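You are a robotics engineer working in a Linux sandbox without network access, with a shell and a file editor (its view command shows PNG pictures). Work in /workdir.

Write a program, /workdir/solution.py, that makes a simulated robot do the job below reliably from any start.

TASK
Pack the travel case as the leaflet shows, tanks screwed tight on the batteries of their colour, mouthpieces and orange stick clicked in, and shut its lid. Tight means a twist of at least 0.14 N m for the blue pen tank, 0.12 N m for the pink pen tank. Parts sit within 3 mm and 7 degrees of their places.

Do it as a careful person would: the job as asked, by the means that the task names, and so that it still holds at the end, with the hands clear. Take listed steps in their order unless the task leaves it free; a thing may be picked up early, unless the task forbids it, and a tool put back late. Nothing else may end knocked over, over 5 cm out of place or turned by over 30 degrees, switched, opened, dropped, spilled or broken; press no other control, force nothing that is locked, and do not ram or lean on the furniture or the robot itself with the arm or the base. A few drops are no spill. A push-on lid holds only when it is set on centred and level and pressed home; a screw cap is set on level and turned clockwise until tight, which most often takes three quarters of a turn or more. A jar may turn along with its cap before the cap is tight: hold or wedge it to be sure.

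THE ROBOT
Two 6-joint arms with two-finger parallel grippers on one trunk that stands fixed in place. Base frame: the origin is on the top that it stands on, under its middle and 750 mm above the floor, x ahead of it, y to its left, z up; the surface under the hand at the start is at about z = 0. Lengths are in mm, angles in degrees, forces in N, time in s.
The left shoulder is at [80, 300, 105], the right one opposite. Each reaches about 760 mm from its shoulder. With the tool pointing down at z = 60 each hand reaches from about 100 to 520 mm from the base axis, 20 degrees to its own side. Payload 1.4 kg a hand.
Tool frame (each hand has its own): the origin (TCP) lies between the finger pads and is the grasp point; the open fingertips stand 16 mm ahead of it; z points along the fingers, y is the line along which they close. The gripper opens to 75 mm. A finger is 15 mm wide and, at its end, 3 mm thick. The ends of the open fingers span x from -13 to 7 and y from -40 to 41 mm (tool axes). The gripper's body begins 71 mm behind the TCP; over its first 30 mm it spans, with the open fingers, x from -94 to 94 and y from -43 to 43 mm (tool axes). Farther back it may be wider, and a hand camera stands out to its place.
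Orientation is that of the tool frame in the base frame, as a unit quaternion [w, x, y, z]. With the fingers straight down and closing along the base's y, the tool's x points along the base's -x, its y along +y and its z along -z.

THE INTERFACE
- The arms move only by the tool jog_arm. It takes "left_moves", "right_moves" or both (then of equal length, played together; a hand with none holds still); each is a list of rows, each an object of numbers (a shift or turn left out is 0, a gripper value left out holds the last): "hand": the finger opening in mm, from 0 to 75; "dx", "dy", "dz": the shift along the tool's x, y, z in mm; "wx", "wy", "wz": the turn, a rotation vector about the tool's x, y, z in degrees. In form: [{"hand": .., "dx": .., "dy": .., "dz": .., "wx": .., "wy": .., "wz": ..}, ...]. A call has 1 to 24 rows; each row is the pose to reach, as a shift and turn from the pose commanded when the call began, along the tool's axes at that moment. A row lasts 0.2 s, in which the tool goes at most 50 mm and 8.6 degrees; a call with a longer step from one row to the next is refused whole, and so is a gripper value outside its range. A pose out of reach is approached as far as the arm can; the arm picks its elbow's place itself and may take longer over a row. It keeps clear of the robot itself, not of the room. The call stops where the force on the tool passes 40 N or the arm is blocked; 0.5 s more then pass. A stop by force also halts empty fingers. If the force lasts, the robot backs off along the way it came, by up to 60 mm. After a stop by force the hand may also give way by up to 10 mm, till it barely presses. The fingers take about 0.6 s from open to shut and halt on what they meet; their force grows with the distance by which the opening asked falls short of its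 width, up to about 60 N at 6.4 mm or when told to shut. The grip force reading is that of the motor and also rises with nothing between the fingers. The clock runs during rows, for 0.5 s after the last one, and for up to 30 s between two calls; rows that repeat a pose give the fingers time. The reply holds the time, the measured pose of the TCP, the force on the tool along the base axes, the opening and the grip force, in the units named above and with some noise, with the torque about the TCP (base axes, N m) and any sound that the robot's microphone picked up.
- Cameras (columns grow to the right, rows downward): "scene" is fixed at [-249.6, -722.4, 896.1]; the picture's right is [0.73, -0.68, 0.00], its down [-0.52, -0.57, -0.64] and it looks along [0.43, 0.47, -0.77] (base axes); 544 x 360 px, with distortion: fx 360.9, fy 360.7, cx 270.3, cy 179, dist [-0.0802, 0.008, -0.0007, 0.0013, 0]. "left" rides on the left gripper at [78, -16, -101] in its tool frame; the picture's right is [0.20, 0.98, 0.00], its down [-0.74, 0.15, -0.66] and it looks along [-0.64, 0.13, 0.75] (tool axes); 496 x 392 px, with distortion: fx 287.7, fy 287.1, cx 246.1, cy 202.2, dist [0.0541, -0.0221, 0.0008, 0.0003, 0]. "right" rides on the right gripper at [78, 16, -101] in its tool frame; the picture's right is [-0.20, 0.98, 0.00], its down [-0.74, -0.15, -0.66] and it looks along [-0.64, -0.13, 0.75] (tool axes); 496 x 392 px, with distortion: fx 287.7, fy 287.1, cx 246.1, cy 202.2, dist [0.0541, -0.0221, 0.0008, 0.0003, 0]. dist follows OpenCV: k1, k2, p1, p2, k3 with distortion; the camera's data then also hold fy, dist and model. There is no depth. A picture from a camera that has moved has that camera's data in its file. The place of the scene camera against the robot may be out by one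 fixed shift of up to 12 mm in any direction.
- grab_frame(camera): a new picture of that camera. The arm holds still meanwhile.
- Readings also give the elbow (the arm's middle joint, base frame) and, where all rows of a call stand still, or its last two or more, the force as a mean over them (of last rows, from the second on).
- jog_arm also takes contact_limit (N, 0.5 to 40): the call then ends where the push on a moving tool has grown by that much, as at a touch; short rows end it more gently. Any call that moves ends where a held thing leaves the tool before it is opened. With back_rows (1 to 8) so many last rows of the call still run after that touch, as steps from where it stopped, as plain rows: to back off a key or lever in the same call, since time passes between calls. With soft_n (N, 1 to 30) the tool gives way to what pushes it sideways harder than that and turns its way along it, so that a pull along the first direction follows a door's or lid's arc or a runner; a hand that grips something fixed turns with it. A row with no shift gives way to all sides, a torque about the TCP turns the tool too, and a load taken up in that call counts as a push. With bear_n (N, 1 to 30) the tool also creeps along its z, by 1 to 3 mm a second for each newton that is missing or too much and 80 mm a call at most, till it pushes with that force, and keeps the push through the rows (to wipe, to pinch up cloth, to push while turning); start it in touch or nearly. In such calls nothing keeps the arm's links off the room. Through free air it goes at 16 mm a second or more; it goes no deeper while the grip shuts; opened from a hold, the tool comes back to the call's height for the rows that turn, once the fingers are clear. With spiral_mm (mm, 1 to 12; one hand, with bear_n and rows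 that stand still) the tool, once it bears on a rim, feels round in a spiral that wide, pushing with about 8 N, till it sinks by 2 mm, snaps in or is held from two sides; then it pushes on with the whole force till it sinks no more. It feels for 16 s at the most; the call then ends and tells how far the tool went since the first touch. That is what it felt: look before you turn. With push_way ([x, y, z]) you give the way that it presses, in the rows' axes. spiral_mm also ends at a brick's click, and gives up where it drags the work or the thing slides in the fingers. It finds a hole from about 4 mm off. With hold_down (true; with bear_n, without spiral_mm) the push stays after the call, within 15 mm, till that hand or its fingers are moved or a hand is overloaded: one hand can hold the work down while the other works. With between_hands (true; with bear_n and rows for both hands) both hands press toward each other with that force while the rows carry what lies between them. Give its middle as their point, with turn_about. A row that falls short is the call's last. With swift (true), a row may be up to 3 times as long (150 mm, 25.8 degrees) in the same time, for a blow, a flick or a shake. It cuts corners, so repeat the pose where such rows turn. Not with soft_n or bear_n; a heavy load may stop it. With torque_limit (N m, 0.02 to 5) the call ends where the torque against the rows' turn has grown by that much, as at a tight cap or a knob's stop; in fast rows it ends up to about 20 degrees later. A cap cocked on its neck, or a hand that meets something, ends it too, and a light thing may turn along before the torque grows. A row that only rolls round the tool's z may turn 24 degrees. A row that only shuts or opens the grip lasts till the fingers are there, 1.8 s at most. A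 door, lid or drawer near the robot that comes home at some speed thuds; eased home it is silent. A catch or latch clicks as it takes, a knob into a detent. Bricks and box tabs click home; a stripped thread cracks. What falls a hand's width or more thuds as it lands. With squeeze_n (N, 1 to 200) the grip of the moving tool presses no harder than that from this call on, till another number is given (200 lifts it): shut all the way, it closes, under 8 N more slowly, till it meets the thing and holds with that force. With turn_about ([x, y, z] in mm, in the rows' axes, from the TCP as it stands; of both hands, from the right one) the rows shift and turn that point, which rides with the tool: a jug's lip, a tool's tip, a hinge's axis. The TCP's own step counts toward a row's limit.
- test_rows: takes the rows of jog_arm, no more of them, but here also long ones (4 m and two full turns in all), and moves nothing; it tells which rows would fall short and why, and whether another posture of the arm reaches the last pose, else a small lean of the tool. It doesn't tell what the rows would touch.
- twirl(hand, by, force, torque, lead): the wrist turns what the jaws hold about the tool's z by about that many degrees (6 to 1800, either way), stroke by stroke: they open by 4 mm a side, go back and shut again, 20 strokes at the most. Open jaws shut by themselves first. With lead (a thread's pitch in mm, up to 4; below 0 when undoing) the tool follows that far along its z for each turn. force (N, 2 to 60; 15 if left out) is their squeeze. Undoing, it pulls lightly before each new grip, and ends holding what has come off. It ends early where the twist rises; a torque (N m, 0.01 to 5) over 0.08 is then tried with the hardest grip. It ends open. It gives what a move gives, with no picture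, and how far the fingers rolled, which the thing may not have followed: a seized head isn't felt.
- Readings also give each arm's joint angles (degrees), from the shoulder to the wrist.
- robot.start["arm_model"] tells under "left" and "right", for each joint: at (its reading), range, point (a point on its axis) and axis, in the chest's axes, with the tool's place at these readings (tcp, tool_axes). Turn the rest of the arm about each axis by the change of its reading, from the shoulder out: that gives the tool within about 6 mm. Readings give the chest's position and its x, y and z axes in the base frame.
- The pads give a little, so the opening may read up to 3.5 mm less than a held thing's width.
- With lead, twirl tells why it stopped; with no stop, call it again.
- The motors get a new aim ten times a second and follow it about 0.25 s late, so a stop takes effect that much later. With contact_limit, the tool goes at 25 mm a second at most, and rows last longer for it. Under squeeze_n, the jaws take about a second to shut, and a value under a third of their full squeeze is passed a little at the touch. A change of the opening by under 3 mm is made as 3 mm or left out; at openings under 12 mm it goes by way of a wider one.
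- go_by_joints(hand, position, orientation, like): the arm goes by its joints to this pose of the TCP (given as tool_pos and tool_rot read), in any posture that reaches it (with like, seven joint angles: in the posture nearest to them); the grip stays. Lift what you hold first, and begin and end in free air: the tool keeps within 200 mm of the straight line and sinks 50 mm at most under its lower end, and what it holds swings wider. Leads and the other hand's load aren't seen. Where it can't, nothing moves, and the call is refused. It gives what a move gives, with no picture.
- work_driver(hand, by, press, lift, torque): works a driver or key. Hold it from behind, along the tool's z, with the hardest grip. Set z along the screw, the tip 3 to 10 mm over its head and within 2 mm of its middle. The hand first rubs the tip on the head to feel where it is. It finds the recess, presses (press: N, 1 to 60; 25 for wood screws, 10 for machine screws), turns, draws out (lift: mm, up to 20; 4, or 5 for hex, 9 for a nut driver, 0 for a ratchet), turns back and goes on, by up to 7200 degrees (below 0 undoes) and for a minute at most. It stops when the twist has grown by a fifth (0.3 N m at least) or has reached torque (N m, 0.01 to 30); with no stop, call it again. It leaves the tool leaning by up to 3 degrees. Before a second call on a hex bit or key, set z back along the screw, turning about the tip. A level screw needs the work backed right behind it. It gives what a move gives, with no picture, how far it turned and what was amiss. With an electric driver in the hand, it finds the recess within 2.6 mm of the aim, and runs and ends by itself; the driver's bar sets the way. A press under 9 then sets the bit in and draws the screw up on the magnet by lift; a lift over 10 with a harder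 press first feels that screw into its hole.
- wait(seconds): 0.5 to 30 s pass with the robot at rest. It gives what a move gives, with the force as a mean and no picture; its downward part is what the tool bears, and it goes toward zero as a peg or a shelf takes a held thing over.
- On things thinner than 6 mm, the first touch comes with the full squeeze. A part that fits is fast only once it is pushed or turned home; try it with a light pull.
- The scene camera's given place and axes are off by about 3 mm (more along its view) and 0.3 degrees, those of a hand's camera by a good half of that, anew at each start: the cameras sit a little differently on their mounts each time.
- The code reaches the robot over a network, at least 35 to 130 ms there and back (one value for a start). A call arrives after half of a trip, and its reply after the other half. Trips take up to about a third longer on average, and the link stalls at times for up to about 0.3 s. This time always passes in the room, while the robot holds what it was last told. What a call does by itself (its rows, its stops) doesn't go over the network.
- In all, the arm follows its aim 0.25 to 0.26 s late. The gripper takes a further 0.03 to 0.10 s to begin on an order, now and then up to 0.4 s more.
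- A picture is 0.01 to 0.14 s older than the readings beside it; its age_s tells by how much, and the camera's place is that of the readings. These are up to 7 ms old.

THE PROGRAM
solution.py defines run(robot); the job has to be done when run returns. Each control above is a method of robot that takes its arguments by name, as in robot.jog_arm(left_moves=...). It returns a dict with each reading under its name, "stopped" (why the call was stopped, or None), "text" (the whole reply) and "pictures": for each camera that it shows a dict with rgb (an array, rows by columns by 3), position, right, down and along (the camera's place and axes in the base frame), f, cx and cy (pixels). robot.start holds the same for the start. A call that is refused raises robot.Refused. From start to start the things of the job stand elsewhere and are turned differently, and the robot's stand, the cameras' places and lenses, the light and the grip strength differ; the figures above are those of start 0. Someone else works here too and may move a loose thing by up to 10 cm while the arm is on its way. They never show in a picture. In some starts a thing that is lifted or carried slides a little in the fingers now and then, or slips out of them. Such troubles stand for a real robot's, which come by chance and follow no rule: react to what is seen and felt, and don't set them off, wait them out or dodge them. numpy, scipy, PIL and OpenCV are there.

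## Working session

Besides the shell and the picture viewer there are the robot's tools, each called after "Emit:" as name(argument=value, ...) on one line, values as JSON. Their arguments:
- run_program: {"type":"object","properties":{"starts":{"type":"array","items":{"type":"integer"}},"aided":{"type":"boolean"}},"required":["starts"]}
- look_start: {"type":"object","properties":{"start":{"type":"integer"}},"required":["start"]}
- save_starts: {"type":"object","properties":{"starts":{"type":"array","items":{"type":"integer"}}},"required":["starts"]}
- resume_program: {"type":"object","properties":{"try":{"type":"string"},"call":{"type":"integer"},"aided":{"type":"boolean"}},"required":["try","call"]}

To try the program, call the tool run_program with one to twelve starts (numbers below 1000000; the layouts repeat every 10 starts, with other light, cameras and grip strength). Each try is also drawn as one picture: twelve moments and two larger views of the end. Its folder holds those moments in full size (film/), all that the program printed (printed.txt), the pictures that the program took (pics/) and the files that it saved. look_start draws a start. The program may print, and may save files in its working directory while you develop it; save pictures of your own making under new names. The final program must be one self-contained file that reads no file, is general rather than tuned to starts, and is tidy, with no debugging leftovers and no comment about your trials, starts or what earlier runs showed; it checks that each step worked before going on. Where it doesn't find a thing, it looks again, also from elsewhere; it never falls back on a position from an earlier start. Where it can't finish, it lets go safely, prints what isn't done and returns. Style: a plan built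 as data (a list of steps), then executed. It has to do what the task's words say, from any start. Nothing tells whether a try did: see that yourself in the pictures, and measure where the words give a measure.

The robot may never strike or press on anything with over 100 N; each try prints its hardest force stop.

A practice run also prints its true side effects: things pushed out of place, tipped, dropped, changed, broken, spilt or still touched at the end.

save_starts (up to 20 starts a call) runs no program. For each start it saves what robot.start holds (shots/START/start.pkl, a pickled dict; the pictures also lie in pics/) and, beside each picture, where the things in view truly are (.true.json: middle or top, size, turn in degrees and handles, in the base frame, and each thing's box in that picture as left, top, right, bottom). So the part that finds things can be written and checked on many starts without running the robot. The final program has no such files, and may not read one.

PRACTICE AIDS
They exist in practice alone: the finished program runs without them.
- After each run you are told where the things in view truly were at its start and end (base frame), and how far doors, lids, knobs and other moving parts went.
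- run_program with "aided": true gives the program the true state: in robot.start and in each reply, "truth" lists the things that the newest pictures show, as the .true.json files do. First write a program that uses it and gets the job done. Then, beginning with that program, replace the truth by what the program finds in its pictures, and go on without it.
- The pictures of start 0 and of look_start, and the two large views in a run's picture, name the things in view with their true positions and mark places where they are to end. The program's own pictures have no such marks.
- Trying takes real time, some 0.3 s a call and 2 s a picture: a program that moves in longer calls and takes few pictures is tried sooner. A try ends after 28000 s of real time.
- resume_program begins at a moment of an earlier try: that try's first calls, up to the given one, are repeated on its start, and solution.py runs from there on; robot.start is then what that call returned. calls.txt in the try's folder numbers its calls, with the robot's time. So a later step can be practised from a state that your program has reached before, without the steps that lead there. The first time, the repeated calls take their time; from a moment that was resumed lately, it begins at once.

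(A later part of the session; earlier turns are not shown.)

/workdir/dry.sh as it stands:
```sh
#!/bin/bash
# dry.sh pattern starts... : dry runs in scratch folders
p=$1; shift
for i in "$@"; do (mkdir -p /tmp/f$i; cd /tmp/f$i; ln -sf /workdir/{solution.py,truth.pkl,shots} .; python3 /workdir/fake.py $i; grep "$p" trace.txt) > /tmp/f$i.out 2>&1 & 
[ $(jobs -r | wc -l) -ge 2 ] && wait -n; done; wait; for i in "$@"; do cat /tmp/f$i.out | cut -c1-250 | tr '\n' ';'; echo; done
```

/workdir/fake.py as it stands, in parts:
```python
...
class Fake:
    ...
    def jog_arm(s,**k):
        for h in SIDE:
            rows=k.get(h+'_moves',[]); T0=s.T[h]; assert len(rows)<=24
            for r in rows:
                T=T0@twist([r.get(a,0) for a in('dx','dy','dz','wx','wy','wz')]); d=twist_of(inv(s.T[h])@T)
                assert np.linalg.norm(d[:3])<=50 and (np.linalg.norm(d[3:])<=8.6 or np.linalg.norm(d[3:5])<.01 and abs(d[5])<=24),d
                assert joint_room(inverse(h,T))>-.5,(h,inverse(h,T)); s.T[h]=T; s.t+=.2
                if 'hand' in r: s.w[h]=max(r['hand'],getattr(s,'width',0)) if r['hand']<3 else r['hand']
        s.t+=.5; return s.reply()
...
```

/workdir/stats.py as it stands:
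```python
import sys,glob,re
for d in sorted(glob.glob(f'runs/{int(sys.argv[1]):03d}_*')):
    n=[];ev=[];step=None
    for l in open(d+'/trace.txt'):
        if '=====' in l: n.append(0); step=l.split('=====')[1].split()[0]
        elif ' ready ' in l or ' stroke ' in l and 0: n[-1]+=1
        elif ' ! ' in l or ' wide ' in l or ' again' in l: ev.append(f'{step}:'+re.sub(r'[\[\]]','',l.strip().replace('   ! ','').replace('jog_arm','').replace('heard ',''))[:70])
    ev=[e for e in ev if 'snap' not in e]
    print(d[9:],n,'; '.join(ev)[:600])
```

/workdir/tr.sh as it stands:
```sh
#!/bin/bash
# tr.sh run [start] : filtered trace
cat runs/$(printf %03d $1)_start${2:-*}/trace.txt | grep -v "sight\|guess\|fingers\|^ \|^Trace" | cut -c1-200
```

```bash
cd /workdir && sed -i "s/getattr(s,'width',0)/12.5/" fake.py && time ./dry.sh " lid " 0 1 2 3 4 5 6 7 8 9
```

```text
0 calls 525 pics 159 robot s 800 cpu 28.8;648 lid 22.51 left [-1 30 0 1] 29.58 15;
1 calls 529 pics 159 robot s 806 cpu 31.5;651 lid 22.51 left [-1 30 0 1] 22.68 13;
2 calls 511 pics 159 robot s 731 cpu 23.2;634 lid 19.66 right [-1 46 0 1] 27.98 24;
3 calls 548 pics 159 robot s 807 cpu 28.4;670 lid 22.51 left [-1 30 0 1] 27.03 14;
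4 calls 528 pics 159 robot s 787 cpu 29.0;650 lid 22.51 left [-1 30 0 1] 27.35 16;
5 calls 537 pics 159 robot s 808 cpu 28.6;658 lid 22.39 left [-1 30 0 1] 21.15 12;
6 calls 542 pics 159 robot s 803 cpu 27.1;663 lid 22.51 left [-1 30 0 1] 23.22 18;
7 calls 516 pics 159 robot s 730 cpu 22.7;641 lid 8.29 left [1 46 0 -1] 34.74 20;
8 calls 532 pics 159 robot s 811 cpu 29.6;655 lid 22.51 left [-1 30 0 1] 19.46 11;
9 calls 532 pics 159 robot s 798 cpu 28.0;654 lid 22.51 left [-1 30 0 1] 26.40 13;
real	2m22.124s
user	4m19.310s
sys	0m6.413s
```

Emit:
run_program(starts=[20,21,22,23,24,25,26,27,28,29])

```text
start 20: the program ran to its end; ended at 1220 s after 885 calls; force stops 0; side effects: none; picture: runs/026_start20/film.png
truly, at the start (base frame, mm): travel case middle [213.0, -240.0, 11.0], turned -87.0 degrees; blue pen battery middle [207.0, 108.0, 41.0], turned -92.0 degrees; pink pen battery middle [205.0, 58.0, 41.0], turned -92.0 degrees; white wall plug middle [192.0, -17.0, 27.0], turned 178.0 degrees; short car plug middle [132.0, -492.0, 21.0], turned -178.0 degrees; tobacco refill middle [231.0, -511.0, 27.0], turned -88.0 degrees; brass pen coil middle [179.0, -421.0, 18.0], turned -88.0 degrees; menthol refill middle [227.0, -420.0, 27.0], turned -88.0 degrees; brass pen coil middle [180.0, -467.0, 18.0], turned -88.0 degrees; vanilla refill middle [229.0, -465.0, 27.0], turned -88.0 degrees; brass pen coil middle [182.0, -513.0, 18.0], turned -88.0 degrees; cherry refill middle [233.0, -557.0, 27.0], turned -88.0 degrees; brass pen coil middle [184.0, -559.0, 18.0], turned -88.0 degrees; blue pen tank middle [158.0, 60.0, 31.0], turned -92.0 degrees; pink pen tank middle [160.0, 110.0, 31.0], turned -92.0 degrees; black mouthpiece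 middle [110.0, 61.0, 24.0], turned -92.0 degrees
truly, at the end (base frame, mm): travel case middle [213.0, -240.0, 11.0], turned -87.0 degrees; blue pen battery middle [155.0, -180.0, 20.0], turned -177.0 degrees; pink pen battery middle [187.0, -180.0, 20.0], turned -177.0 degrees; blue staff t-shirt middle [234.0, 350.0, 41.0], its own corners (two of the hem, then the upper outer ends) [[232.0, 481.0, 4.0], [257.0, 331.0, 2.0], [127.0, 446.0, 1.0], [298.0, 434.0, 1.0]], the middle of its top edge [208.0, 220.0, 7.0], 13% lying open; travel case lid middle [213.0, -240.0, 48.0], turned to -0.0 degrees (shut 0.0, open 112.0); refill holder middle [182.0, -490.0, 7.0], turned -88.0 degrees; travel case leaflet middle [514.0, 103.0, 133.0], turned -94.0 degrees; green towel middle [513.0, -532.0, 22.0], its own corners [[531.0, -416.0, 1.0], [486.0, -510.0, 1.0], [531.0, -682.0, 1.0], [633.0, -566.0, 1.0]], 22% lying open; pen parts holder middle [159.0, 39.0, 10.0], turned -92.0 degrees
truly, parts that move: travel case lid turns from 0 (shut) to 112 (open) degrees: -0 at the start, -0 to -0 on the way, -0 at the end

start 21: the program ran to its end; ended at 1228 s after 816 calls; force stops 0; side effects: none; picture: runs/026_start21/film.png
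truly, at the start (base frame, mm): travel case middle [216.0, -208.0, 11.0], turned -93.0 degrees; blue pen battery middle [215.0, 110.0, 41.0], turned -90.0 degrees; pink pen battery middle [215.0, 60.0, 41.0], turned -90.0 degrees; white wall plug middle [205.0, -15.0, 27.0], turned -180.0 degrees; short car plug middle [119.0, -474.0, 21.0], turned 161.0 degrees; tobacco refill middle [204.0, -527.0, 27.0], turned -109.0 degrees; menthol refill middle [234.0, -440.0, 27.0], turned -109.0 degrees; vanilla refill middle [219.0, -484.0, 27.0], turned -109.0 degrees; cherry refill middle [189.0, -571.0, 27.0], turned -109.0 degrees; blue pen tank middle [168.0, 60.0, 31.0], turned -90.0 degrees; pink pen tank middle [168.0, 110.0, 31.0], turned -90.0 degrees; orange charging stick middle [130.0, -15.0, 29.0], turned 180.0 degrees; travel case lid middle [352.0, -214.0, 88.0], turned to 112.0 degrees (shut 0.0, open 112.0); blue staff t-shirt middle [234.0, 350.0, 41.0], its own corners (two of the hem, then the upper outer ends) [[232.0, 481.0, 4.0], [257.0, 331.0, 2.0], [127.0, 446.0, 1.0], [298.0, 434.0, 1.0]], the middle of its top edge [208.0, 220.0, 7.0], 13% lying open; green towel middle [513.0, -532.0, 22.0], its own corners [[531.0, -416.0, 1.0], [486.0, -510.0, 1.0], [531.0, -682.0, 1.0], [633.0, -566.0, 1.0]], 22% lying open; travel case leaflet middle [485.0, 68.0, 133.0], turned -78.0 degrees
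truly, at the end (base frame, mm): travel case middle [216.0, -208.0, 11.0], turned -93.0 degrees; blue pen battery middle [164.0, -142.0, 20.0], turned -3.0 degrees; pink pen battery middle [196.0, -145.0, 20.0], turned -3.0 degrees; blue staff t-shirt middle [234.0, 350.0, 41.0], its own corners (two of the hem, then the upper outer ends) [[232.0, 481.0, 4.0], [257.0, 331.0, 2.0], [127.0, 446.0, 1.0], [298.0, 434.0, 1.0]], the middle of its top edge [208.0, 220.0, 7.0], 13% lying open; travel case lid middle [216.0, -208.0, 48.0], turned to -0.0 degrees (shut 0.0, open 112.0); refill holder middle [166.0, -490.0, 7.0], turned -109.0 degrees; travel case leaflet middle [485.0, 68.0, 133.0], turned -78.0 degrees; green towel middle [513.0, -532.0, 22.0], its own corners [[531.0, -416.0, 1.0], [486.0, -510.0, 1.0], [531.0, -682.0, 1.0], [633.0, -566.0, 1.0]], 22% lying open; pen parts holder middle [170.0, 40.0, 10.0], turned -90.0 degrees
truly, parts that move: travel case lid turns from 0 (shut) to 112 (open) degrees: 112 at the start, -0 to 112 on the way, -0 at the end

start 22: the program ran to its end; ended at 394 s after 275 calls; force stops 0; side effects: tank blue is still touched; picture: runs/026_start22/film.png
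truly, at the start (base frame, mm): travel case middle [195.0, 41.0, 11.0], turned 97.0 degrees; blue pen battery middle [181.0, -315.0, 41.0], turned 96.0 degrees; pink pen battery middle [176.0, -266.0, 41.0], turned 96.0 degrees; white wall plug middle [177.0, -190.0, 27.0], turned 6.0 degrees; short car plug middle [279.0, 288.0, 21.0], turned -5.0 degrees; tobacco refill middle [183.0, 319.0, 27.0], turned 85.0 degrees; brass pen coil middle [224.0, 223.0, 18.0], turned 85.0 degrees; menthol refill middle [176.0, 227.0, 27.0], turned 85.0 degrees; brass pen coil middle [228.0, 269.0, 18.0], turned 85.0 degrees; vanilla refill middle [179.0, 273.0, 27.0], turned 85.0 degrees; brass pen coil middle [232.0, 315.0, 18.0], turned 85.0 degrees; cherry refill middle [187.0, 365.0, 27.0], turned 85.0 degrees; blue pen tank middle [222.0, -260.0, 31.0], turned 96.0 degrees; black mouthpiece middle [276.0, -305.0, 24.0], turned 96.0 degrees; pink pen tank middle [228.0, -310.0, 31.0], turned 96.0 degrees; black mouthpiece middle [270.0, -255.0, 24.0], turned 96.0 degrees
truly, at the end (base frame, mm): travel case middle [195.0, 41.0, 11.0], turned 97.0 degrees; blue pen battery middle [187.0, -318.0, 57.0], turned 171.0 degrees; pink pen battery middle [176.0, -266.0, 41.0], turned 96.0 degrees; white wall plug middle [177.0, -190.0, 27.0], turned 6.0 degrees; short car plug middle [279.0, 288.0, 21.0], turned -5.0 degrees; tobacco refill middle [183.0, 319.0, 27.0], turned 85.0 degrees; brass pen coil middle [224.0, 223.0, 18.0], turned 85.0 degrees; menthol refill middle [176.0, 227.0, 27.0], turned 85.0 degrees; brass pen coil middle [228.0, 269.0, 18.0], turned 85.0 degrees; vanilla refill middle [179.0, 273.0, 27.0], turned 85.0 degrees; brass pen coil middle [232.0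, 315.0, 18.0], turned 85.0 degrees; cherry refill middle [187.0, 365.0, 27.0], turned 85.0 degrees; blue pen tank middle [184.0, -315.0, 113.0], turned -119.0 degrees; black mouthpiece middle [276.0, -304.0, 24.0], turned 96.0 degrees; pink pen tank middle [228.0, -310.0, 31.0], turned 96.0 degrees; black mouthpiece middle [270.0, -255.0, 24.0], turned 96.0 degrees
truly, parts that move: travel case lid turns from 0 (shut) to 112 (open) degrees: 112 at the start, 112 to 112 on the way, 112 at the end
line 1819, in run | line 1851, in experiment | line 1657, in screw_tank | line 1503, in insert <run_path>.Trouble: the blue battery doesn't go in

start 23: the program ran to its end; ended at 1149 s after 799 calls; force stops 0; side effects: none; picture: runs/026_start23/film.png
truly, at the start (base frame, mm): travel case middle [201.0, -232.0, 11.0], turned -89.0 degrees; blue pen battery middle [231.0, 102.0, 41.0], turned -100.0 degrees; pink pen battery middle [222.0, 52.0, 41.0], turned -100.0 degrees; white wall plug middle [199.0, -19.0, 27.0], turned 170.0 degrees; short car plug middle [164.0, -499.0, 21.0], turned 180.0 degrees; tobacco refill middle [262.0, -523.0, 27.0], turned -90.0 degrees; brass pen coil middle [214.0, -431.0, 18.0], turned -90.0 degrees; menthol refill middle [263.0, -431.0, 27.0], turned -90.0 degrees; brass pen coil middle [213.0, -477.0, 18.0], turned -90.0 degrees; vanilla refill middle [262.0, -477.0, 27.0], turned -90.0 degrees; brass pen coil middle [213.0, -523.0, 18.0], turned -90.0 degrees; cherry refill middle [262.0, -569.0, 27.0], turned -90.0 degrees; brass pen coil middle [213.0, -569.0, 18.0], turned -90.0 degrees; blue pen tank middle [176.0, 61.0, 31.0], turned -100.0 degrees; pink pen tank middle [185.0, 110.0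, 31.0], turned -100.0 degrees; orange charging stick middle [125.0, -6.0, 29.0], turned 170.0 degrees
truly, at the end (base frame, mm): travel case middle [201.0, -232.0, 11.0], turned -89.0 degrees; blue pen battery middle [144.0, -171.0, 20.0], turned 1.0 degrees; pink pen battery middle [177.0, -169.0, 20.0], turned -179.0 degrees; blue staff t-shirt middle [234.0, 350.0, 41.0], its own corners (two of the hem, then the upper outer ends) [[232.0, 481.0, 4.0], [257.0, 331.0, 2.0], [127.0, 446.0, 1.0], [298.0, 434.0, 1.0]], the middle of its top edge [208.0, 220.0, 7.0], 13% lying open; travel case lid middle [201.0, -232.0, 48.0], turned to -0.0 degrees (shut 0.0, open 112.0); refill holder middle [214.0, -500.0, 7.0], turned -90.0 degrees; travel case leaflet middle [451.0, 146.0, 133.0], turned -88.0 degrees; green towel middle [513.0, -532.0, 22.0], its own corners [[531.0, -416.0, 1.0], [486.0, -510.0, 1.0], [531.0, -682.0, 1.0], [633.0, -566.0, 1.0]], 22% lying open; pen parts holder middle [174.0, 41.0, 10.0], turned -100.0 degrees
truly, parts that move: travel case lid turns from 0 (shut) to 112 (open) degrees: 112 at the start, -0 to 112 on the way, -0 at the end

start 24: the program ran to its end; ended at 1123 s after 760 calls; force stops 0; side effects: none; picture: runs/026_start24/film.png
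truly, at the start (base frame, mm): travel case middle [219.0, -231.0, 11.0], turned -90.0 degrees; blue pen battery middle [219.0, 120.0, 41.0], turned -84.0 degrees; pink pen battery middle [225.0, 70.0, 41.0], turned -84.0 degrees; white wall plug middle [223.0, -5.0, 27.0], turned -174.0 degrees; short car plug middle [132.0, -475.0, 21.0], turned 174.0 degrees; tobacco refill middle [227.0, -509.0, 27.0], turned -96.0 degrees; brass pen coil middle [189.0, -412.0, 18.0], turned -96.0 degrees; menthol refill middle [237.0, -417.0, 27.0], turned -96.0 degrees; brass pen coil middle [184.0, -458.0, 18.0], turned -96.0 degrees; vanilla refill middle [232.0, -463.0, 27.0], turned -96.0 degrees; brass pen coil middle [179.0, -503.0, 18.0], turned -96.0 degrees; brass pen coil middle [174.0, -549.0, 18.0], turned -96.0 degrees; blue pen tank middle [178.0, 65.0, 31.0], turned -84.0 degrees; pink pen tank middle [172.0, 115.0, 31.0], turned -84.0 degrees; orange charging stick middle [148.0, -14.0, 29.0], turned -174.0 degrees; blue staff t-shirt middle [234.0, 350.0, 41.0], its own corners (two of the hem, then the upper outer ends) [[232.0, 481.0, 4.0], [257.0, 331.0, 2.0], [127.0, 446.0, 1.0], [298.0, 434.0, 1.0]], the middle of its top edge [208.0, 220.0, 7.0], 13% lying open
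truly, at the end (base frame, mm): travel case middle [219.0, -231.0, 11.0], turned -90.0 degrees; blue pen battery middle [165.0, -168.0, 20.0], turned 180.0 degrees; pink pen battery middle [196.0, -167.0, 20.0], turned 0.0 degrees; blue staff t-shirt middle [234.0, 350.0, 41.0], its own corners (two of the hem, then the upper outer ends) [[232.0, 481.0, 4.0], [257.0, 331.0, 2.0], [127.0, 446.0, 1.0], [298.0, 434.0, 1.0]], the middle of its top edge [208.0, 220.0, 7.0], 13% lying open; travel case lid middle [219.0, -231.0, 48.0], turned to -0.0 degrees (shut 0.0, open 112.0); refill holder middle [182.0, -481.0, 7.0], turned -96.0 degrees; green towel middle [513.0, -532.0, 22.0], its own corners [[531.0, -416.0, 1.0], [486.0, -510.0, 1.0], [531.0, -682.0, 1.0], [633.0, -566.0, 1.0]], 22% lying open; travel case leaflet middle [512.0, 41.0, 133.0], turned -93.0 degrees; pen parts holder middle [182.0, 45.0, 10.0], turned -84.0 degrees
truly, parts that move: travel case lid turns from 0 (shut) to 112 (open) degrees: 112 at the start, -0 to 112 on the way, -0 at the end

start 25: the program ran to its end; ended at 1146 s after 796 calls; force stops 0; side effects: none; picture: runs/026_start25/film.png
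truly, at the start (base frame, mm): travel case middle [216.0, -238.0, 11.0], turned -97.0 degrees; blue pen battery middle [201.0, 110.0, 41.0], turned -91.0 degrees; pink pen battery middle [200.0, 60.0, 41.0], turned -91.0 degrees; white wall plug middle [188.0, -15.0, 27.0], turned 179.0 degrees; short car plug middle [165.0, -485.0, 21.0], turned -178.0 degrees; tobacco refill middle [263.0, -506.0, 27.0], turned -88.0 degrees; brass pen coil middle [212.0, -415.0, 18.0], turned -88.0 degrees; menthol refill middle [261.0, -414.0, 27.0], turned -88.0 degrees; brass pen coil middle [213.0, -461.0, 18.0], turned -88.0 degrees; vanilla refill middle [262.0, -460.0, 27.0], turned -88.0 degrees; brass pen coil middle [214.0, -507.0, 18.0], turned -88.0 degrees; cherry refill middle [265.0, -552.0, 27.0], turned -88.0 degrees; brass pen coil middle [216.0, -553.0, 18.0], turned -88.0 degrees; blue pen tank middle [153.0, 61.0, 31.0], turned -91.0 degrees; black mouthpiece middle [106.0, 112.0, 24.0], turned -91.0 degrees; pink pen tank middle [154.0, 111.0, 31.0], turned -91.0 degrees
truly, at the end (base frame, mm): travel case middle [216.0, -238.0, 11.0], turned -97.0 degrees; blue pen battery middle [169.0, -168.0, 20.0], turned -7.0 degrees; pink pen battery middle [202.0, -173.0, 20.0], turned 173.0 degrees; blue staff t-shirt middle [234.0, 350.0, 41.0], its own corners (two of the hem, then the upper outer ends) [[232.0, 481.0, 4.0], [257.0, 331.0, 2.0], [127.0, 446.0, 1.0], [298.0, 434.0, 1.0]], the middle of its top edge [208.0, 220.0, 7.0], 13% lying open; travel case lid middle [216.0, -238.0, 48.0], turned to -0.0 degrees (shut 0.0, open 112.0); refill holder middle [215.0, -484.0, 7.0], turned -88.0 degrees; green towel middle [513.0, -532.0, 22.0], its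 own corners [[531.0, -416.0, 1.0], [486.0, -510.0, 1.0], [531.0, -682.0, 1.0], [633.0, -566.0, 1.0]], 22% lying open; travel case leaflet middle [483.0, 61.0, 133.0], turned -83.0 degrees; pen parts holder middle [155.0, 41.0, 10.0], turned -91.0 degrees
truly, parts that move: travel case lid turns from 0 (shut) to 112 (open) degrees: 112 at the start, -0 to 112 on the way, -0 at the end

start 26: the program ran to its end; ended at 391 s after 205 calls; force stops 0; side effects: none; picture: runs/026_start26/film.png
truly, at the start (base frame, mm): travel case middle [211.0, -202.0, 11.0], turned -83.0 degrees; blue pen battery middle [215.0, 110.0, 41.0], turned -90.0 degrees; pink pen battery middle [215.0, 60.0, 41.0], turned -90.0 degrees; white wall plug middle [205.0, -15.0, 27.0], turned -180.0 degrees; short car plug middle [151.0, -475.0, 21.0], turned 170.0 degrees; tobacco refill middle [244.0, -515.0, 27.0], turned -100.0 degrees; brass pen coil middle [212.0, -416.0, 18.0], turned -100.0 degrees; menthol refill middle [260.0, -424.0, 27.0], turned -100.0 degrees; brass pen coil middle [204.0, -461.0, 18.0], turned -100.0 degrees; vanilla refill middle [252.0, -470.0, 27.0], turned -100.0 degrees; brass pen coil middle [196.0, -507.0, 18.0], turned -100.0 degrees; cherry refill middle [236.0, -560.0, 27.0], turned -100.0 degrees; brass pen coil middle [188.0, -552.0, 18.0], turned -100.0 degrees; blue pen tank middle [168.0, 60.0, 31.0], turned -90.0 degrees; black mouthpiece middle [120.0, 110.0, 24.0], turned -90.0 degrees; pink pen tank middle [168.0, 110.0, 31.0], turned -90.0 degrees
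truly, at the end (base frame, mm): travel case middle [211.0, -202.0, 11.0], turned -83.0 degrees; blue pen battery middle [320.0, -203.0, 23.0], turned 7.0 degrees; pink pen battery middle [215.0, 60.0, 41.0], turned -90.0 degrees; white wall plug middle [205.0, -15.0, 27.0], turned 180.0 degrees; tobacco refill middle [244.0, -515.0, 27.0], turned -100.0 degrees; brass pen coil middle [212.0, -416.0, 18.0], turned -100.0 degrees; menthol refill middle [260.0, -424.0, 27.0], turned -100.0 degrees; brass pen coil middle [204.0, -461.0, 18.0], turned -100.0 degrees; vanilla refill middle [252.0, -470.0, 27.0], turned -100.0 degrees; brass pen coil middle [196.0, -507.0, 18.0], turned -100.0 degrees; cherry refill middle [236.0, -560.0, 27.0], turned -100.0 degrees; blue pen tank middle [327.0, -258.0, 23.0], turned -173.0 degrees; black mouthpiece middle [120.0, 110.0, 24.0], turned -90.0 degrees; pink pen tank middle [168.0, 110.0, 31.0], turned -90.0 degrees; black mouthpiece middle [120.0, 60.0, 24.0], turned -90.0 degrees; orange charging stick middle [130.0, -15.0, 29.0], turned 180.0 degrees
line 1819, in run | line 1851, in experiment | line 1652, in screw_tank | line 1681, in tighten <run_path>.Trouble: the tank doesn't come tight

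start 27: the program ran to its end; ended at 831 s after 596 calls; force stops 0; side effects: travel case is still touched; wall plug is still touched; picture: runs/026_start27/film.png
truly, at the start (base frame, mm): travel case middle [201.0, -70.0, 11.0], turned 86.0 degrees; blue pen battery middle [182.0, -415.0, 41.0], turned 88.0 degrees; pink pen battery middle [184.0, -365.0, 41.0], turned 88.0 degrees; white wall plug middle [197.0, -290.0, 27.0], turned -2.0 degrees; short car plug middle [272.0, 196.0, 21.0], turned 3.0 degrees; tobacco refill middle [173.0, 214.0, 27.0], turned 93.0 degrees; brass pen coil middle [227.0, 125.0, 18.0], turned 93.0 degrees; menthol refill middle [178.0, 122.0, 27.0], turned 93.0 degrees; brass pen coil middle [225.0, 171.0, 18.0], turned 93.0 degrees; vanilla refill middle [176.0, 168.0, 27.0], turned 93.0 degrees; brass pen coil middle [222.0, 217.0, 18.0], turned 93.0 degrees; cherry refill middle [171.0, 260.0, 27.0], turned 93.0 degrees; blue pen tank middle [231.0, -366.0, 31.0], turned 88.0 degrees; black mouthpiece middle [277.0, -418.0, 24.0], turned 88.0 degrees; pink pen tank middle [229.0, -416.0, 31.0], turned 88.0 degrees; black mouthpiece middle [279.0, -368.0, 24.0], turned 88.0 degrees
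truly, at the end (base frame, mm): travel case middle [201.0, -70.0, 11.0], turned 86.0 degrees; blue pen battery middle [252.0, -137.0, 20.0], turned -4.0 degrees; pink pen battery middle [220.0, -134.0, 20.0], turned -3.0 degrees; white wall plug middle [178.0, -146.0, 28.0], turned -66.0 degrees; short car plug middle [185.0, -43.0, 22.0], turned -4.0 degrees; tobacco refill middle [173.0, 214.0, 27.0], turned 93.0 degrees; brass pen coil middle [227.0, 125.0, 18.0], turned 93.0 degrees; menthol refill middle [178.0, 122.0, 27.0], turned 93.0 degrees; vanilla refill middle [176.0, 168.0, 27.0], turned 93.0 degrees; brass pen coil middle [222.0, 217.0, 18.0], turned 93.0 degrees; cherry refill middle [171.0, 260.0, 27.0], turned 93.0 degrees; blue pen tank middle [256.0, -82.0, 20.0], turned 176.0 degrees; pink pen tank middle [224.0, -79.0, 20.0], turned 177.0 degrees; black mouthpiece middle [225.0, -52.0, 20.0], turned 177.0 degrees; orange charging stick middle [180.0, -114.0, 27.0], turned -60.0 degrees; travel case lid middle [66.0, -61.0, 88.0], turned to 112.0 degrees (shut 0.0, open 112.0)
truly, parts that move: travel case lid turns from 0 (shut) to 112 (open) degrees: 112 at the start, 112 to 112 on the way, 112 at the end
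line 1819, in run | line 1851, in experiment | line 1722, in pack_wall_plug | line 1563, in lay <run_path>.Trouble: the wall plug doesn't go into its pocket

start 28: the program ran to its end; ended at 576 s after 334 calls; force stops 0; side effects: none; picture: runs/026_start28/film.png
truly, at the start (base frame, mm): travel case middle [216.0, -203.0, 11.0], turned -97.0 degrees; blue pen battery middle [212.0, 111.0, 41.0], turned -95.0 degrees; pink pen battery middle [208.0, 61.0, 41.0], turned -95.0 degrees; white wall plug middle [192.0, -13.0, 27.0], turned 175.0 degrees; short car plug middle [163.0, -484.0, 21.0], turned 179.0 degrees; tobacco refill middle [261.0, -508.0, 27.0], turned -91.0 degrees; menthol refill middle [262.0, -416.0, 27.0], turned -91.0 degrees; vanilla refill middle [262.0, -462.0, 27.0], turned -91.0 degrees; brass pen coil middle [212.0, -508.0, 18.0], turned -91.0 degrees; cherry refill middle [261.0, -554.0, 27.0], turned -91.0 degrees; brass pen coil middle [212.0, -554.0, 18.0], turned -91.0 degrees; blue pen tank middle [161.0, 65.0, 31.0], turned -95.0 degrees; pink pen tank middle [165.0, 115.0, 31.0], turned -95.0 degrees; orange charging stick middle [117.0, -7.0, 29.0], turned 175.0 degrees; travel case lid middle [351.0, -219.0, 88.0], turned to 112.0 degrees (shut 0.0, open 112.0); travel case leaflet middle [498.0, 154.0, 133.0], turned -95.0 degrees
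truly, at the end (base frame, mm): travel case middle [216.0, -203.0, 11.0], turned -97.0 degrees; blue pen battery middle [212.0, 111.0, 41.0], turned -2.0 degrees; pink pen battery middle [344.0, 87.0, 7.0], turned -151.0 degrees; white wall plug middle [192.0, -13.0, 27.0], turned 175.0 degrees; short car plug middle [163.0, -484.0, 21.0], turned 179.0 degrees; tobacco refill middle [261.0, -508.0, 27.0], turned -91.0 degrees; menthol refill middle [262.0, -416.0, 27.0], turned -91.0 degrees; vanilla refill middle [262.0, -462.0, 27.0], turned -91.0 degrees; brass pen coil middle [212.0, -508.0, 18.0], turned -91.0 degrees; cherry refill middle [261.0, -554.0, 27.0], turned -91.0 degrees; brass pen coil middle [212.0, -554.0, 18.0], turned -91.0 degrees; blue pen tank middle [212.0, 111.0, 97.0], turned 168.0 degrees; black mouthpiece middle [117.0, 119.0, 24.0], turned -95.0 degrees; pink pen tank middle [318.0, 136.0, 7.0], turned 29.0 degrees; black mouthpiece middle [113.0, 69.0, 24.0], turned -95.0 degrees; orange charging stick middle [117.0, -6.0, 29.0], turned 175.0 degrees
truly, parts that move: travel case lid turns from 0 (shut) to 112 (open) degrees: 112 at the start, 112 to 112 on the way, 112 at the end
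line 1819, in run | line 1851, in experiment | line 1652, in screw_tank | line 1681, in tighten <run_path>.Trouble: the tank doesn't come tight

start 29: the program ran to its end; ended at 1143 s after 798 calls; force stops 0; side effects: none; picture: runs/026_start29/film.png
truly, at the start (base frame, mm): travel case middle [212.0, -239.0, 11.0], turned -93.0 degrees; blue pen battery middle [217.0, 118.0, 41.0], turned -87.0 degrees; pink pen battery middle [220.0, 68.0, 41.0], turned -87.0 degrees; white wall plug middle [213.0, -8.0, 27.0], turned -177.0 degrees; short car plug middle [128.0, -509.0, 21.0], turned -172.0 degrees; tobacco refill middle [229.0, -519.0, 27.0], turned -82.0 degrees; brass pen coil middle [168.0, -434.0, 18.0], turned -82.0 degrees; menthol refill middle [216.0, -428.0, 27.0], turned -82.0 degrees; brass pen coil middle [174.0, -480.0, 18.0], turned -82.0 degrees; vanilla refill middle [222.0, -473.0, 27.0], turned -82.0 degrees; brass pen coil middle [180.0, -526.0, 18.0], turned -82.0 degrees; cherry refill middle [235.0, -565.0, 27.0], turned -82.0 degrees; brass pen coil middle [186.0, -571.0, 18.0], turned -82.0 degrees; blue pen tank middle [173.0, 65.0, 31.0], turned -87.0 degrees; black mouthpiece middle [122.0, 113.0, 24.0], turned -87.0 degrees; pink pen tank middle [170.0, 115.0, 31.0], turned -87.0 degrees
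truly, at the end (base frame, mm): travel case middle [212.0, -239.0, 11.0], turned -93.0 degrees; blue pen battery middle [162.0, -172.0, 20.0], turned 177.0 degrees; blue staff t-shirt middle [234.0, 350.0, 41.0], its own corners (two of the hem, then the upper outer ends) [[232.0, 481.0, 4.0], [257.0, 331.0, 2.0], [127.0, 446.0, 1.0], [298.0, 434.0, 1.0]], the middle of its top edge [208.0, 220.0, 7.0], 13% lying open; travel case lid middle [212.0, -239.0, 48.0], turned to -0.0 degrees (shut 0.0, open 112.0); refill holder middle [178.0, -503.0, 7.0], turned -82.0 degrees; green towel middle [513.0, -532.0, 22.0], its own corners [[531.0, -416.0, 1.0], [486.0, -510.0, 1.0], [531.0, -682.0, 1.0], [633.0, -566.0, 1.0]], 22% lying open; travel case leaflet middle [465.0, 88.0, 133.0], turned -97.0 degrees; pen parts holder middle [176.0, 45.0, 10.0], turned -87.0 degrees
truly, parts that move: travel case lid turns from 0 (shut) to 112 (open) degrees: -0 at the start, -0 to -0 on the way, -0 at the end
```

```bash
cd /workdir; python3 stats.py 26; echo; ./tr.sh 26 26 | tail -32; grep '!' runs/026_start26/trace.txt; echo; ./tr.sh 26 28 | tail -24;  grep '!' runs/026_start28/trace.txt
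```

```text
start20 [3, 2, 1, 1, 1, 1, 1, 4, 1, 1, 1, 1, 2, 1, 1, 1, 1, 0] 17:867  thud
start21 [3, 2, 1, 1, 1, 1, 1, 1, 1, 1, 1, 1, 1, 1, 1, 1, 1, 0] 17:797  thud
start22 [23, 0] 
start23 [2, 2, 1, 1, 1, 1, 1, 1, 1, 1, 1, 1, 1, 1, 1, 2, 1, 0] 17:780  thud
start24 [2, 2, 1, 1, 1, 1, 1, 1, 1, 1, 1, 1, 1, 1, 1, 1, 1, 0] 17:741  thud
start25 [3, 2, 1, 2, 1, 1, 1, 1, 1, 1, 1, 1, 1, 1, 1, 1, 1, 0] 16:762  right hand out of reach, approached as far as the arm can row 2 (; 17:777  thud
start26 [1, 0] None:1  head pan, tilt -19.80 62.50; None:2  head pan, tilt -19.80 62.50; None:3  head pan, tilt -19.80 62.50; None:4  head pan, tilt -19.80 62.50; None:5  head pan, tilt -19.80 62.50; None:6  head pan, tilt -19.80 62.50; None:7  head pan, tilt -19.80 62.50; None:8  head pan, tilt -19.80 62.50; None:10  head pan, tilt -19.80 62.50; None:11  head pan, tilt -19.80 62.50; None:13  head pan, tilt -19.80 62.50; None:15  head pan, tilt -19.80 62.50; None:16  head pan, tilt -19.80 62.50; None:18  head pan, tilt -19.80 62.50; None:20  head pan, tilt -19.80 62.50; None:21  head pan, tilt -19.80 62.50; 
start27 [2, 2, 1, 1, 1, 1, 1, 1, 8, 0] 
start28 [2, 2, 0] 1:286  stopped stopped in row 6 (right hand): the held thing left the to; 1:287  thud
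start29 [2, 2, 2, 1, 1, 1, 1, 1, 1, 1, 1, 1, 1, 1, 1, 1, 1, 0] 17:780  thud

177    ! jog_arm [[head pan, tilt [-19.80 62.50]]]
178    ! jog_arm [[head pan, tilt [-19.80 62.50]]]
179    ! jog_arm [[head pan, tilt [-19.80 62.50]]]
180    ! jog_arm [[head pan, tilt [-19.80 62.50]]]
181    ! jog_arm [[head pan, tilt [-19.80 62.50]]]
182    ! jog_arm [[head pan, tilt [-19.80 62.50]]]
183    ! jog_arm [[head pan, tilt [-19.80 62.50]]]
184 load blue battery 0.11 20 [0.65 0.19 0.28 0.01 0.17 1.02] [-43.73 -0.60 10.06] [57.29 1.02 -0.19]
185    ! jog_arm [[head pan, tilt [-19.80 62.50]]]
186    ! jog_arm [[head pan, tilt [-19.80 62.50]]]
187    ! jog_arm [[head pan, tilt [-19.80 62.50]]]
188    ! jog_arm [[head pan, tilt [-19.80 62.50]]]
189    ! jog_arm [[head pan, tilt [-19.80 62.50]]]
190    ! jog_arm [[head pan, tilt [-19.80 62.50]]]
191    ! jog_arm [[head pan, tilt [-19.80 62.50]]]
192 load blue battery 0.08 14 [0.88 0.26 -0.01 0.01 0.58 1.34] [-43.49 -0.77 10.09] [57.28 1.34 -0.60]
193    ! jog_arm [[head pan, tilt [-19.80 62.50]]]
194    ! jog_arm [[head pan, tilt [-19.80 62.50]]]
195    ! jog_arm [[head pan, tilt [-19.80 62.50]]]
196    ! jog_arm [[head pan, tilt [-19.80 62.50]]]
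197    ! jog_arm [[head pan, tilt [-19.80 62.50]]]
198    ! jog_arm [[head pan, tilt [-19.80 62.50]]]
199    ! jog_arm [[head pan, tilt [-19.80 62.50]]]
200 load blue battery 0.11 20 [0.68 0.19 0.32 0.01 -0.74 1.00] [-43.69 -0.59 9.39] [57.29 1.00 0.73]
201    ! jog_arm [[head pan, tilt [-19.80 62.50]]]
202    ! jog_arm [[head pan, tilt [-19.80 62.50]]]
203    ! jog_arm [[head pan, tilt [-19.80 62.50]]]
204    ! jog_arm [[head pan, tilt [-19.80 62.50]]]
205    ! jog_arm [[head pan, tilt [-19.80 62.50]]]
205 Traceback (most recent call last):
<run_path>.Trouble: the tank doesn't come tight

1    ! jog_arm [[head pan, tilt [-19.80 62.50]]]
2    ! jog_arm [[head pan, tilt [-19.80 62.50]]]
3    ! jog_arm [[head pan, tilt [-19.80 62.50]]]
4    ! jog_arm [[head pan, tilt [-19.80 62.50]]]
5    ! jog_arm [[head pan, tilt [-19.80 62.50]]]
6    ! jog_arm [[head pan, tilt [-19.80 62.50]]]
7    ! jog_arm [[head pan, tilt [-19.80 62.50]]]
8    ! jog_arm [[head pan, tilt [-19.80 62.50]]]
10    ! jog_arm [[head pan, tilt [-19.80 62.50]]]
11    ! jog_arm [[head pan, tilt [-19.80 62.50]]]
13    ! jog_arm [[head pan, tilt [-19.80 62.50]]]
15    ! jog_arm [[head pan, tilt [-19.80 62.50]]]
16    ! jog_arm [[head pan, tilt [-19.80 62.50]]]
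18    ! jog_arm [[head pan, tilt [-19.80 62.50]]]
20    ! jog_arm [[head pan, tilt [-19.80 62.50]]]
21    ! jog_arm [[head pan, tilt [-19.80 62.50]]]
22    ! jog_arm [[head pan, tilt [-19.80 62.50]]]
24    ! jog_arm [[head pan, tilt [-19.80 62.50]]]
25    ! jog_arm [[head pan, tilt [-19.80 62.50]]]
27    ! jog_arm [[head pan, tilt [-19.80 62.50]]]
29    ! jog_arm [[head pan, tilt [-19.80 62.50]]]
30    ! jog_arm [[head pan, tilt [-19.80 62.50]]]
31    ! jog_arm [[head pan, tilt [-19.80 62.50]]]
33    ! jog_arm [[head pan, tilt [-19.80 62.50]]]
35    ! jog_arm [[head pan, tilt [-19.80 62.50]]]
36    ! jog_arm [[head pan, tilt [-19.80 62.50]]]
38    ! jog_arm [[head pan, tilt [-19.80 62.50]]]
39    ! jog_arm [[head pan, tilt [-19.80 62.50]]]
40    ! jog_arm [[head pan, tilt [-19.80 62.50]]]
42    ! jog_arm [[head pan, tilt [-19.80 62.50]]]
44    ! jog_arm [[head pan, tilt [-19.80 62.50]]]
45    ! jog_arm [[head pan, tilt [-19.80 62.50]]]
47    ! jog_arm [[head pan, tilt [-19.80 62.50]]]
48    ! jog_arm [[head pan, tilt [-19.80 62.50]]]
49    ! jog_arm [[head pan, tilt [-19.80 62.50]]]
51    ! jog_arm [[head pan, tilt [-19.80 62.50]]]
53    ! jog_arm [[head pan, tilt [-19.80 62.50]]]
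54    ! jog_arm [[head pan, tilt [-19.80 62.50]]]
56    ! jog_arm [[head pan, tilt [-19.80 62.50]]]
58    ! jog_arm [[head pan, tilt [-19.80 62.50]]]
59    ! jog_arm [[head pan, tilt [-19.80 62.50]]]
61    ! jog_arm [[head pan, tilt [-19.80 62.50]]]
63    ! jog_arm [[head pan, tilt [-19.80 62.50]]]
64    ! jog_arm [[head pan, tilt [-19.80 62.50]]]
65    ! jog_arm [[head pan, tilt [-19.80 62.50]]]
66    ! jog_arm [[head pan, tilt [-19.80 62.50]]]
67    ! jog_arm [[head pan, tilt [-19.80 62.50]]]
69    ! jog_arm [[head pan, tilt [-19.80 62.50]]]
71    ! jog_arm [[head pan, tilt [-19.80 62.50]]]
73    ! jog_arm [[head pan, tilt [-19.80 62.50]]]
74    ! jog_arm [[head pan, tilt [-19.80 62.50]]]
76    ! jog_arm [[head pan, tilt [-19.80 62.50]]]
77    ! jog_arm [[head pan, tilt [-19.80 62.50]]]
79    ! jog_arm [[head pan, tilt [-19.80 62.50]]]
81    ! jog_arm [[head pan, tilt [-19.80 62.50]]]
82    ! jog_arm [[head pan, tilt [-19.80 62.50]]]
83    ! jog_arm [[head pan, tilt [-19.80 62.50]]]
84    ! jog_arm [[head pan, tilt [-19.80 62.50]]]
85    ! jog_arm [[head pan, tilt [-19.80 62.50]]]
86    ! jog_arm [[head pan, tilt [-19.80 62.50]]]
87    ! jog_arm [[head pan, tilt [-19.80 62.50]]]
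89    ! jog_arm [[head pan, tilt [-19.80 62.50]]]
90    ! jog_arm [[head pan, tilt [-19.80 62.50]]]
91    ! jog_arm [[head pan, tilt [-19.80 62.50]]]
92    ! jog_arm [[head pan, tilt [-19.80 62.50]]]
93    ! jog_arm [[head pan, tilt [-19.80 62.50]]]
94    ! jog_arm [[head pan, tilt [-19.80 62.50]]]
95    ! jog_arm [[head pan, tilt [-19.80 62.50]]]
96    ! jog_arm [[head pan, tilt [-19.80 62.50]]]
97    ! jog_arm [[head pan, tilt [-19.80 62.50]]]
98    ! jog_arm [[head pan, tilt [-19.80 62.50]]]
99    ! jog_arm [[head pan, tilt [-19.80 62.50]]]
101    ! jog_arm [[head pan, tilt [-19.80 62.50]]]
102    ! jog_arm [[head pan, tilt [-19.80 62.50]]]
103    ! jog_arm [[head pan, tilt [-19.80 62.50]]]
104    ! jog_arm [[head pan, tilt [-19.80 62.50]]]
105    ! jog_arm [[head pan, tilt [-19.80 62.50]]]
106    ! jog_arm [[head pan, tilt [-19.80 62.50]]]
107    ! jog_arm [[head pan, tilt [-19.80 62.50]]]
108    ! jog_arm [[head pan, tilt [-19.80 62.50]]]
109    ! jog_arm [[head pan, tilt [-19.80 62.50]]]
110    ! jog_arm [[head pan, tilt [-19.80 62.50]]]
111    ! jog_arm [[head pan, tilt [-19.80 62.50]]]
113    ! jog_arm [[head pan, tilt [-19.80 62.50]]]
114    ! jog_arm [[head pan, tilt [-19.80 62.50]]]
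115    ! jog_arm [[head pan, tilt [-19.80 62.50]]]
116    ! jog_arm [[head pan, tilt [-19.80 62.50]]]
117    ! jog_arm [[head pan, tilt [-19.80 62.50]]]
118    ! jog_arm [[head pan, tilt [-19.80 62.50]]]
119    ! jog_arm [[head pan, tilt [-19.80 62.50]]]
120    ! jog_arm [[head pan, tilt [-19.80 62.50]]]
121    ! jog_arm [[head pan, tilt [-19.80 62.50]]]
122    ! jog_arm [[head pan, tilt [-19.80 62.50]]]
123    ! jog_arm [[head pan, tilt [-19.80 62.50]]]
125    ! jog_arm [[head pan, tilt [-19.80 62.50]]]
126    ! jog_arm [[head pan, tilt [-19.80 62.50]]]
127    ! jog_arm [[head pan, tilt [-19.80 62.50]]]
128    ! jog_arm [[head pan, tilt [-19.80 62.50]]]
129    ! jog_arm [[head pan, tilt [-19.80 62.50]]]
130    ! jog_arm [[head pan, tilt [-19.80 62.50]]]
131    ! jog_arm [[head pan, tilt [-19.80 62.50]]]
132    ! jog_arm [[head pan, tilt [-19.80 62.50]]]
133    ! jog_arm [[head pan, tilt [-19.80 62.50]]]
134    ! jog_arm [[head pan, tilt [-19.80 62.50]]]
135    ! jog_arm [[head pan, tilt [-19.80 62.50]]]
137    ! jog_arm [[head pan, tilt [-19.80 62.50]]]
138    ! jog_arm [[head pan, tilt [-19.80 62.50]]]
139    ! jog_arm [[head pan, tilt [-19.80 62.50]]]
140    ! jog_arm [[head pan, tilt [-19.80 62.50]]]
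141    ! jog_arm [[head pan, tilt [-19.80 62.50]]]
142    ! jog_arm [[head pan, tilt [-19.80 62.50]]]
143    ! jog_arm [[head pan, tilt [-19.80 62.50]]]
144    ! jog_arm [[head pan, tilt [-19.80 62.50]]]
145    ! jog_arm [[head pan, tilt [-19.80 62.50]]]
146    ! jog_arm [[head pan, tilt [-19.80 62.50]]]
147    ! jog_arm [[head pan, tilt [-19.80 62.50]]]
149    ! jog_arm [[head pan, tilt [-19.80 62.50]]]
150    ! jog_arm [[head pan, tilt [-19.80 62.50]]]
151    ! jog_arm [[head pan, tilt [-19.80 62.50]]]
152    ! jog_arm [[head pan, tilt [-19.80 62.50]]]
153    ! jog_arm [[head pan, tilt [-19.80 62.50]]]
154    ! jog_arm [[head pan, tilt [-19.80 62.50]]]
155    ! jog_arm [[head pan, tilt [-19.80 62.50]]]
156    ! jog_arm [[head pan, tilt [-19.80 62.50]]]
157    ! jog_arm [[stopped stopped in row 8 (right hand): the held thing left the tool; the commanded pose is now the measured one] [head pan, tilt [-19.80 62.50]]]
158    ! jog_arm [[head pan, tilt [-19.80 62.50]] [heard thud]]
159    ! jog_arm [[head pan, tilt [-19.80 62.50]]]
161    ! jog_arm [[head pan, tilt [-19.80 62.50]]]
162    ! jog_arm [[head pan, tilt [-19.80 62.50]]]
163    ! jog_arm [[head pan, tilt [-19.80 62.50]]]
164    ! jog_arm [[head pan, tilt [-19.80 62.50]]]
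165    ! jog_arm [[head pan, tilt [-19.80 62.50]]]
166    ! jog_arm [[head pan, tilt [-19.80 62.50]]]
167    ! jog_arm [[head pan, tilt [-19.80 62.50]]]
169    ! jog_arm [[head pan, tilt [-19.80 62.50]]]
170    ! jog_arm [[head pan, tilt [-19.80 62.50]]]
171    ! jog_arm [[head pan, tilt [-19.80 62.50]]]
172    ! jog_arm [[head pan, tilt [-19.80 62.50]]]
173    ! jog_arm [[head pan, tilt [-19.80 62.50]]]
174    ! jog_arm [[head pan, tilt [-19.80 62.50]]]
175    ! jog_arm [[head pan, tilt [-19.80 62.50]]]
177    ! jog_arm [[head pan, tilt [-19.80 62.50]]]
178    ! jog_arm [[head pan, tilt [-19.80 62.50]]]
179    ! jog_arm [[head pan, tilt [-19.80 62.50]]]
180    ! jog_arm [[head pan, tilt [-19.80 62.50]]]
181    ! jog_arm [[head pan, tilt [-19.80 62.50]]]
182    ! jog_arm [[head pan, tilt [-19.80 62.50]]]
183    ! jog_arm [[head pan, tilt [-19.80 62.50]]]
185    ! jog_arm [[head pan, tilt [-19.80 62.50]]]
186    ! jog_arm [[head pan, tilt [-19.80 62.50]]]
187    ! jog_arm [[head pan, tilt [-19.80 62.50]]]
188    ! jog_arm [[head pan, tilt [-19.80 62.50]]]
189    ! jog_arm [[head pan, tilt [-19.80 62.50]]]
190    ! jog_arm [[head pan, tilt [-19.80 62.50]]]
191    ! jog_arm [[head pan, tilt [-19.80 62.50]]]
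193    ! jog_arm [[head pan, tilt [-19.80 62.50]]]
194    ! jog_arm [[head pan, tilt [-19.80 62.50]]]
195    ! jog_arm [[head pan, tilt [-19.80 62.50]]]
196    ! jog_arm [[head pan, tilt [-19.80 62.50]]]
197    ! jog_arm [[head pan, tilt [-19.80 62.50]]]
198    ! jog_arm [[head pan, tilt [-19.80 62.50]]]
199    ! jog_arm [[head pan, tilt [-19.80 62.50]]]
201    ! jog_arm [[head pan, tilt [-19.80 62.50]]]
202    ! jog_arm [[head pan, tilt [-19.80 62.50]]]
203    ! jog_arm [[head pan, tilt [-19.80 62.50]]]
204    ! jog_arm [[head pan, tilt [-19.80 62.50]]]
205    ! jog_arm [[head pan, tilt [-19.80 62.50]]]

205 load pink battery 0.92 129 [-0.26 -0.04 0.20 -0.03 -0.36 0.00] [-0.43 0.22 108.84] [0.14 -0.11 -57.30]
205 meet 53.21 29.74 41
207 load pink battery 0.88 123 [-0.10 -0.04 -0.01 0.13 -0.42 -0.00] [-0.36 -0.06 108.63] [0.20 0.06 -57.30]
210 offered 0.89 216 [-0.76 -0.40 0.69 0.28 0.27 0.02]
212 offered 0.92 216 [-0.47 -0.20 0.35 0.26 0.26 0.02]
214 offered 0.92 202 [-0.38 -0.06 0.32 0.19 0.25 0.02]
217 taken 12.60 [-45.27 0.00 9.73] [57.30 -0.00 0.30] [-0.70 0.20 0.10]
220 load pink battery 0.84 164 [-0.16 -0.30 -0.06 -0.00 0.12 -0.04] [-45.43 -0.27 9.77] [57.30 -0.04 0.18]
232 load pink battery 0.84 165 [-1.60 0.39 0.64 0.00 -0.15 -0.23] [-46.87 0.58 10.26] [57.30 -0.23 0.45]
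244 load pink battery 0.84 165 [-2.05 0.39 0.47 0.00 -0.61 -0.14] [-47.32 0.50 9.72] [57.29 -0.14 0.91]
256 load pink battery 0.82 160 [-1.52 0.18 0.41 -0.00 -1.11 0.48] [-46.78 -0.20 9.26] [57.28 0.48 1.41]
268 load pink battery 0.43 88 [-0.41 0.28 0.68 0.00 -1.35 -0.47] [-45.66 0.65 9.34] [57.27 -0.47 1.66]
280 load pink battery 0.32 61 [-0.82 0.15 1.70 0.00 2.67 -1.07] [-46.04 1.00 13.54] [57.24 -1.07 -2.37]
286    ! jog_arm [[stopped stopped in row 6 (right hand): the held thing left the tool; the commanded pose is now the measured one]]
287    ! jog_arm [[heard thud]]
289 load pink battery 0.06 9 [-0.08 -0.03 -0.03 0.00 -0.40 -0.24] [-45.34 0.15 9.38] [57.30 -0.24 0.71]
297 load pink battery 0.33 66 [0.47 0.14 0.22 -0.00 -1.28 0.86] [-44.77 -0.54 8.94] [57.27 0.86 1.58]
305 load pink battery 0.30 60 [0.09 0.10 0.06 -0.00 -1.25 0.24] [-45.17 -0.09 8.80] [57.28 0.24 1.55]
313 load pink battery 0.28 56 [0.44 0.14 -0.31 -0.00 -1.88 0.35] [-44.80 -0.13 7.93] [57.26 0.35 2.18]
321 load pink battery 0.24 47 [0.36 0.10 0.20 -0.00 -0.29 0.16] [-44.91 -0.02 9.71] [57.30 0.16 0.59]
329 load pink battery 0.33 67 [0.34 0.19 0.40 -0.00 -1.26 0.71] [-44.91 -0.37 9.14] [57.27 0.71 1.56]
334 Traceback (most recent call last):
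<run_path>.Trouble: the tank doesn't come tight

286    ! jog_arm [[stopped stopped in row 6 (right hand): the held thing left the tool; the commanded pose is now the measured one]]
287    ! jog_arm [[heard thud]]
```

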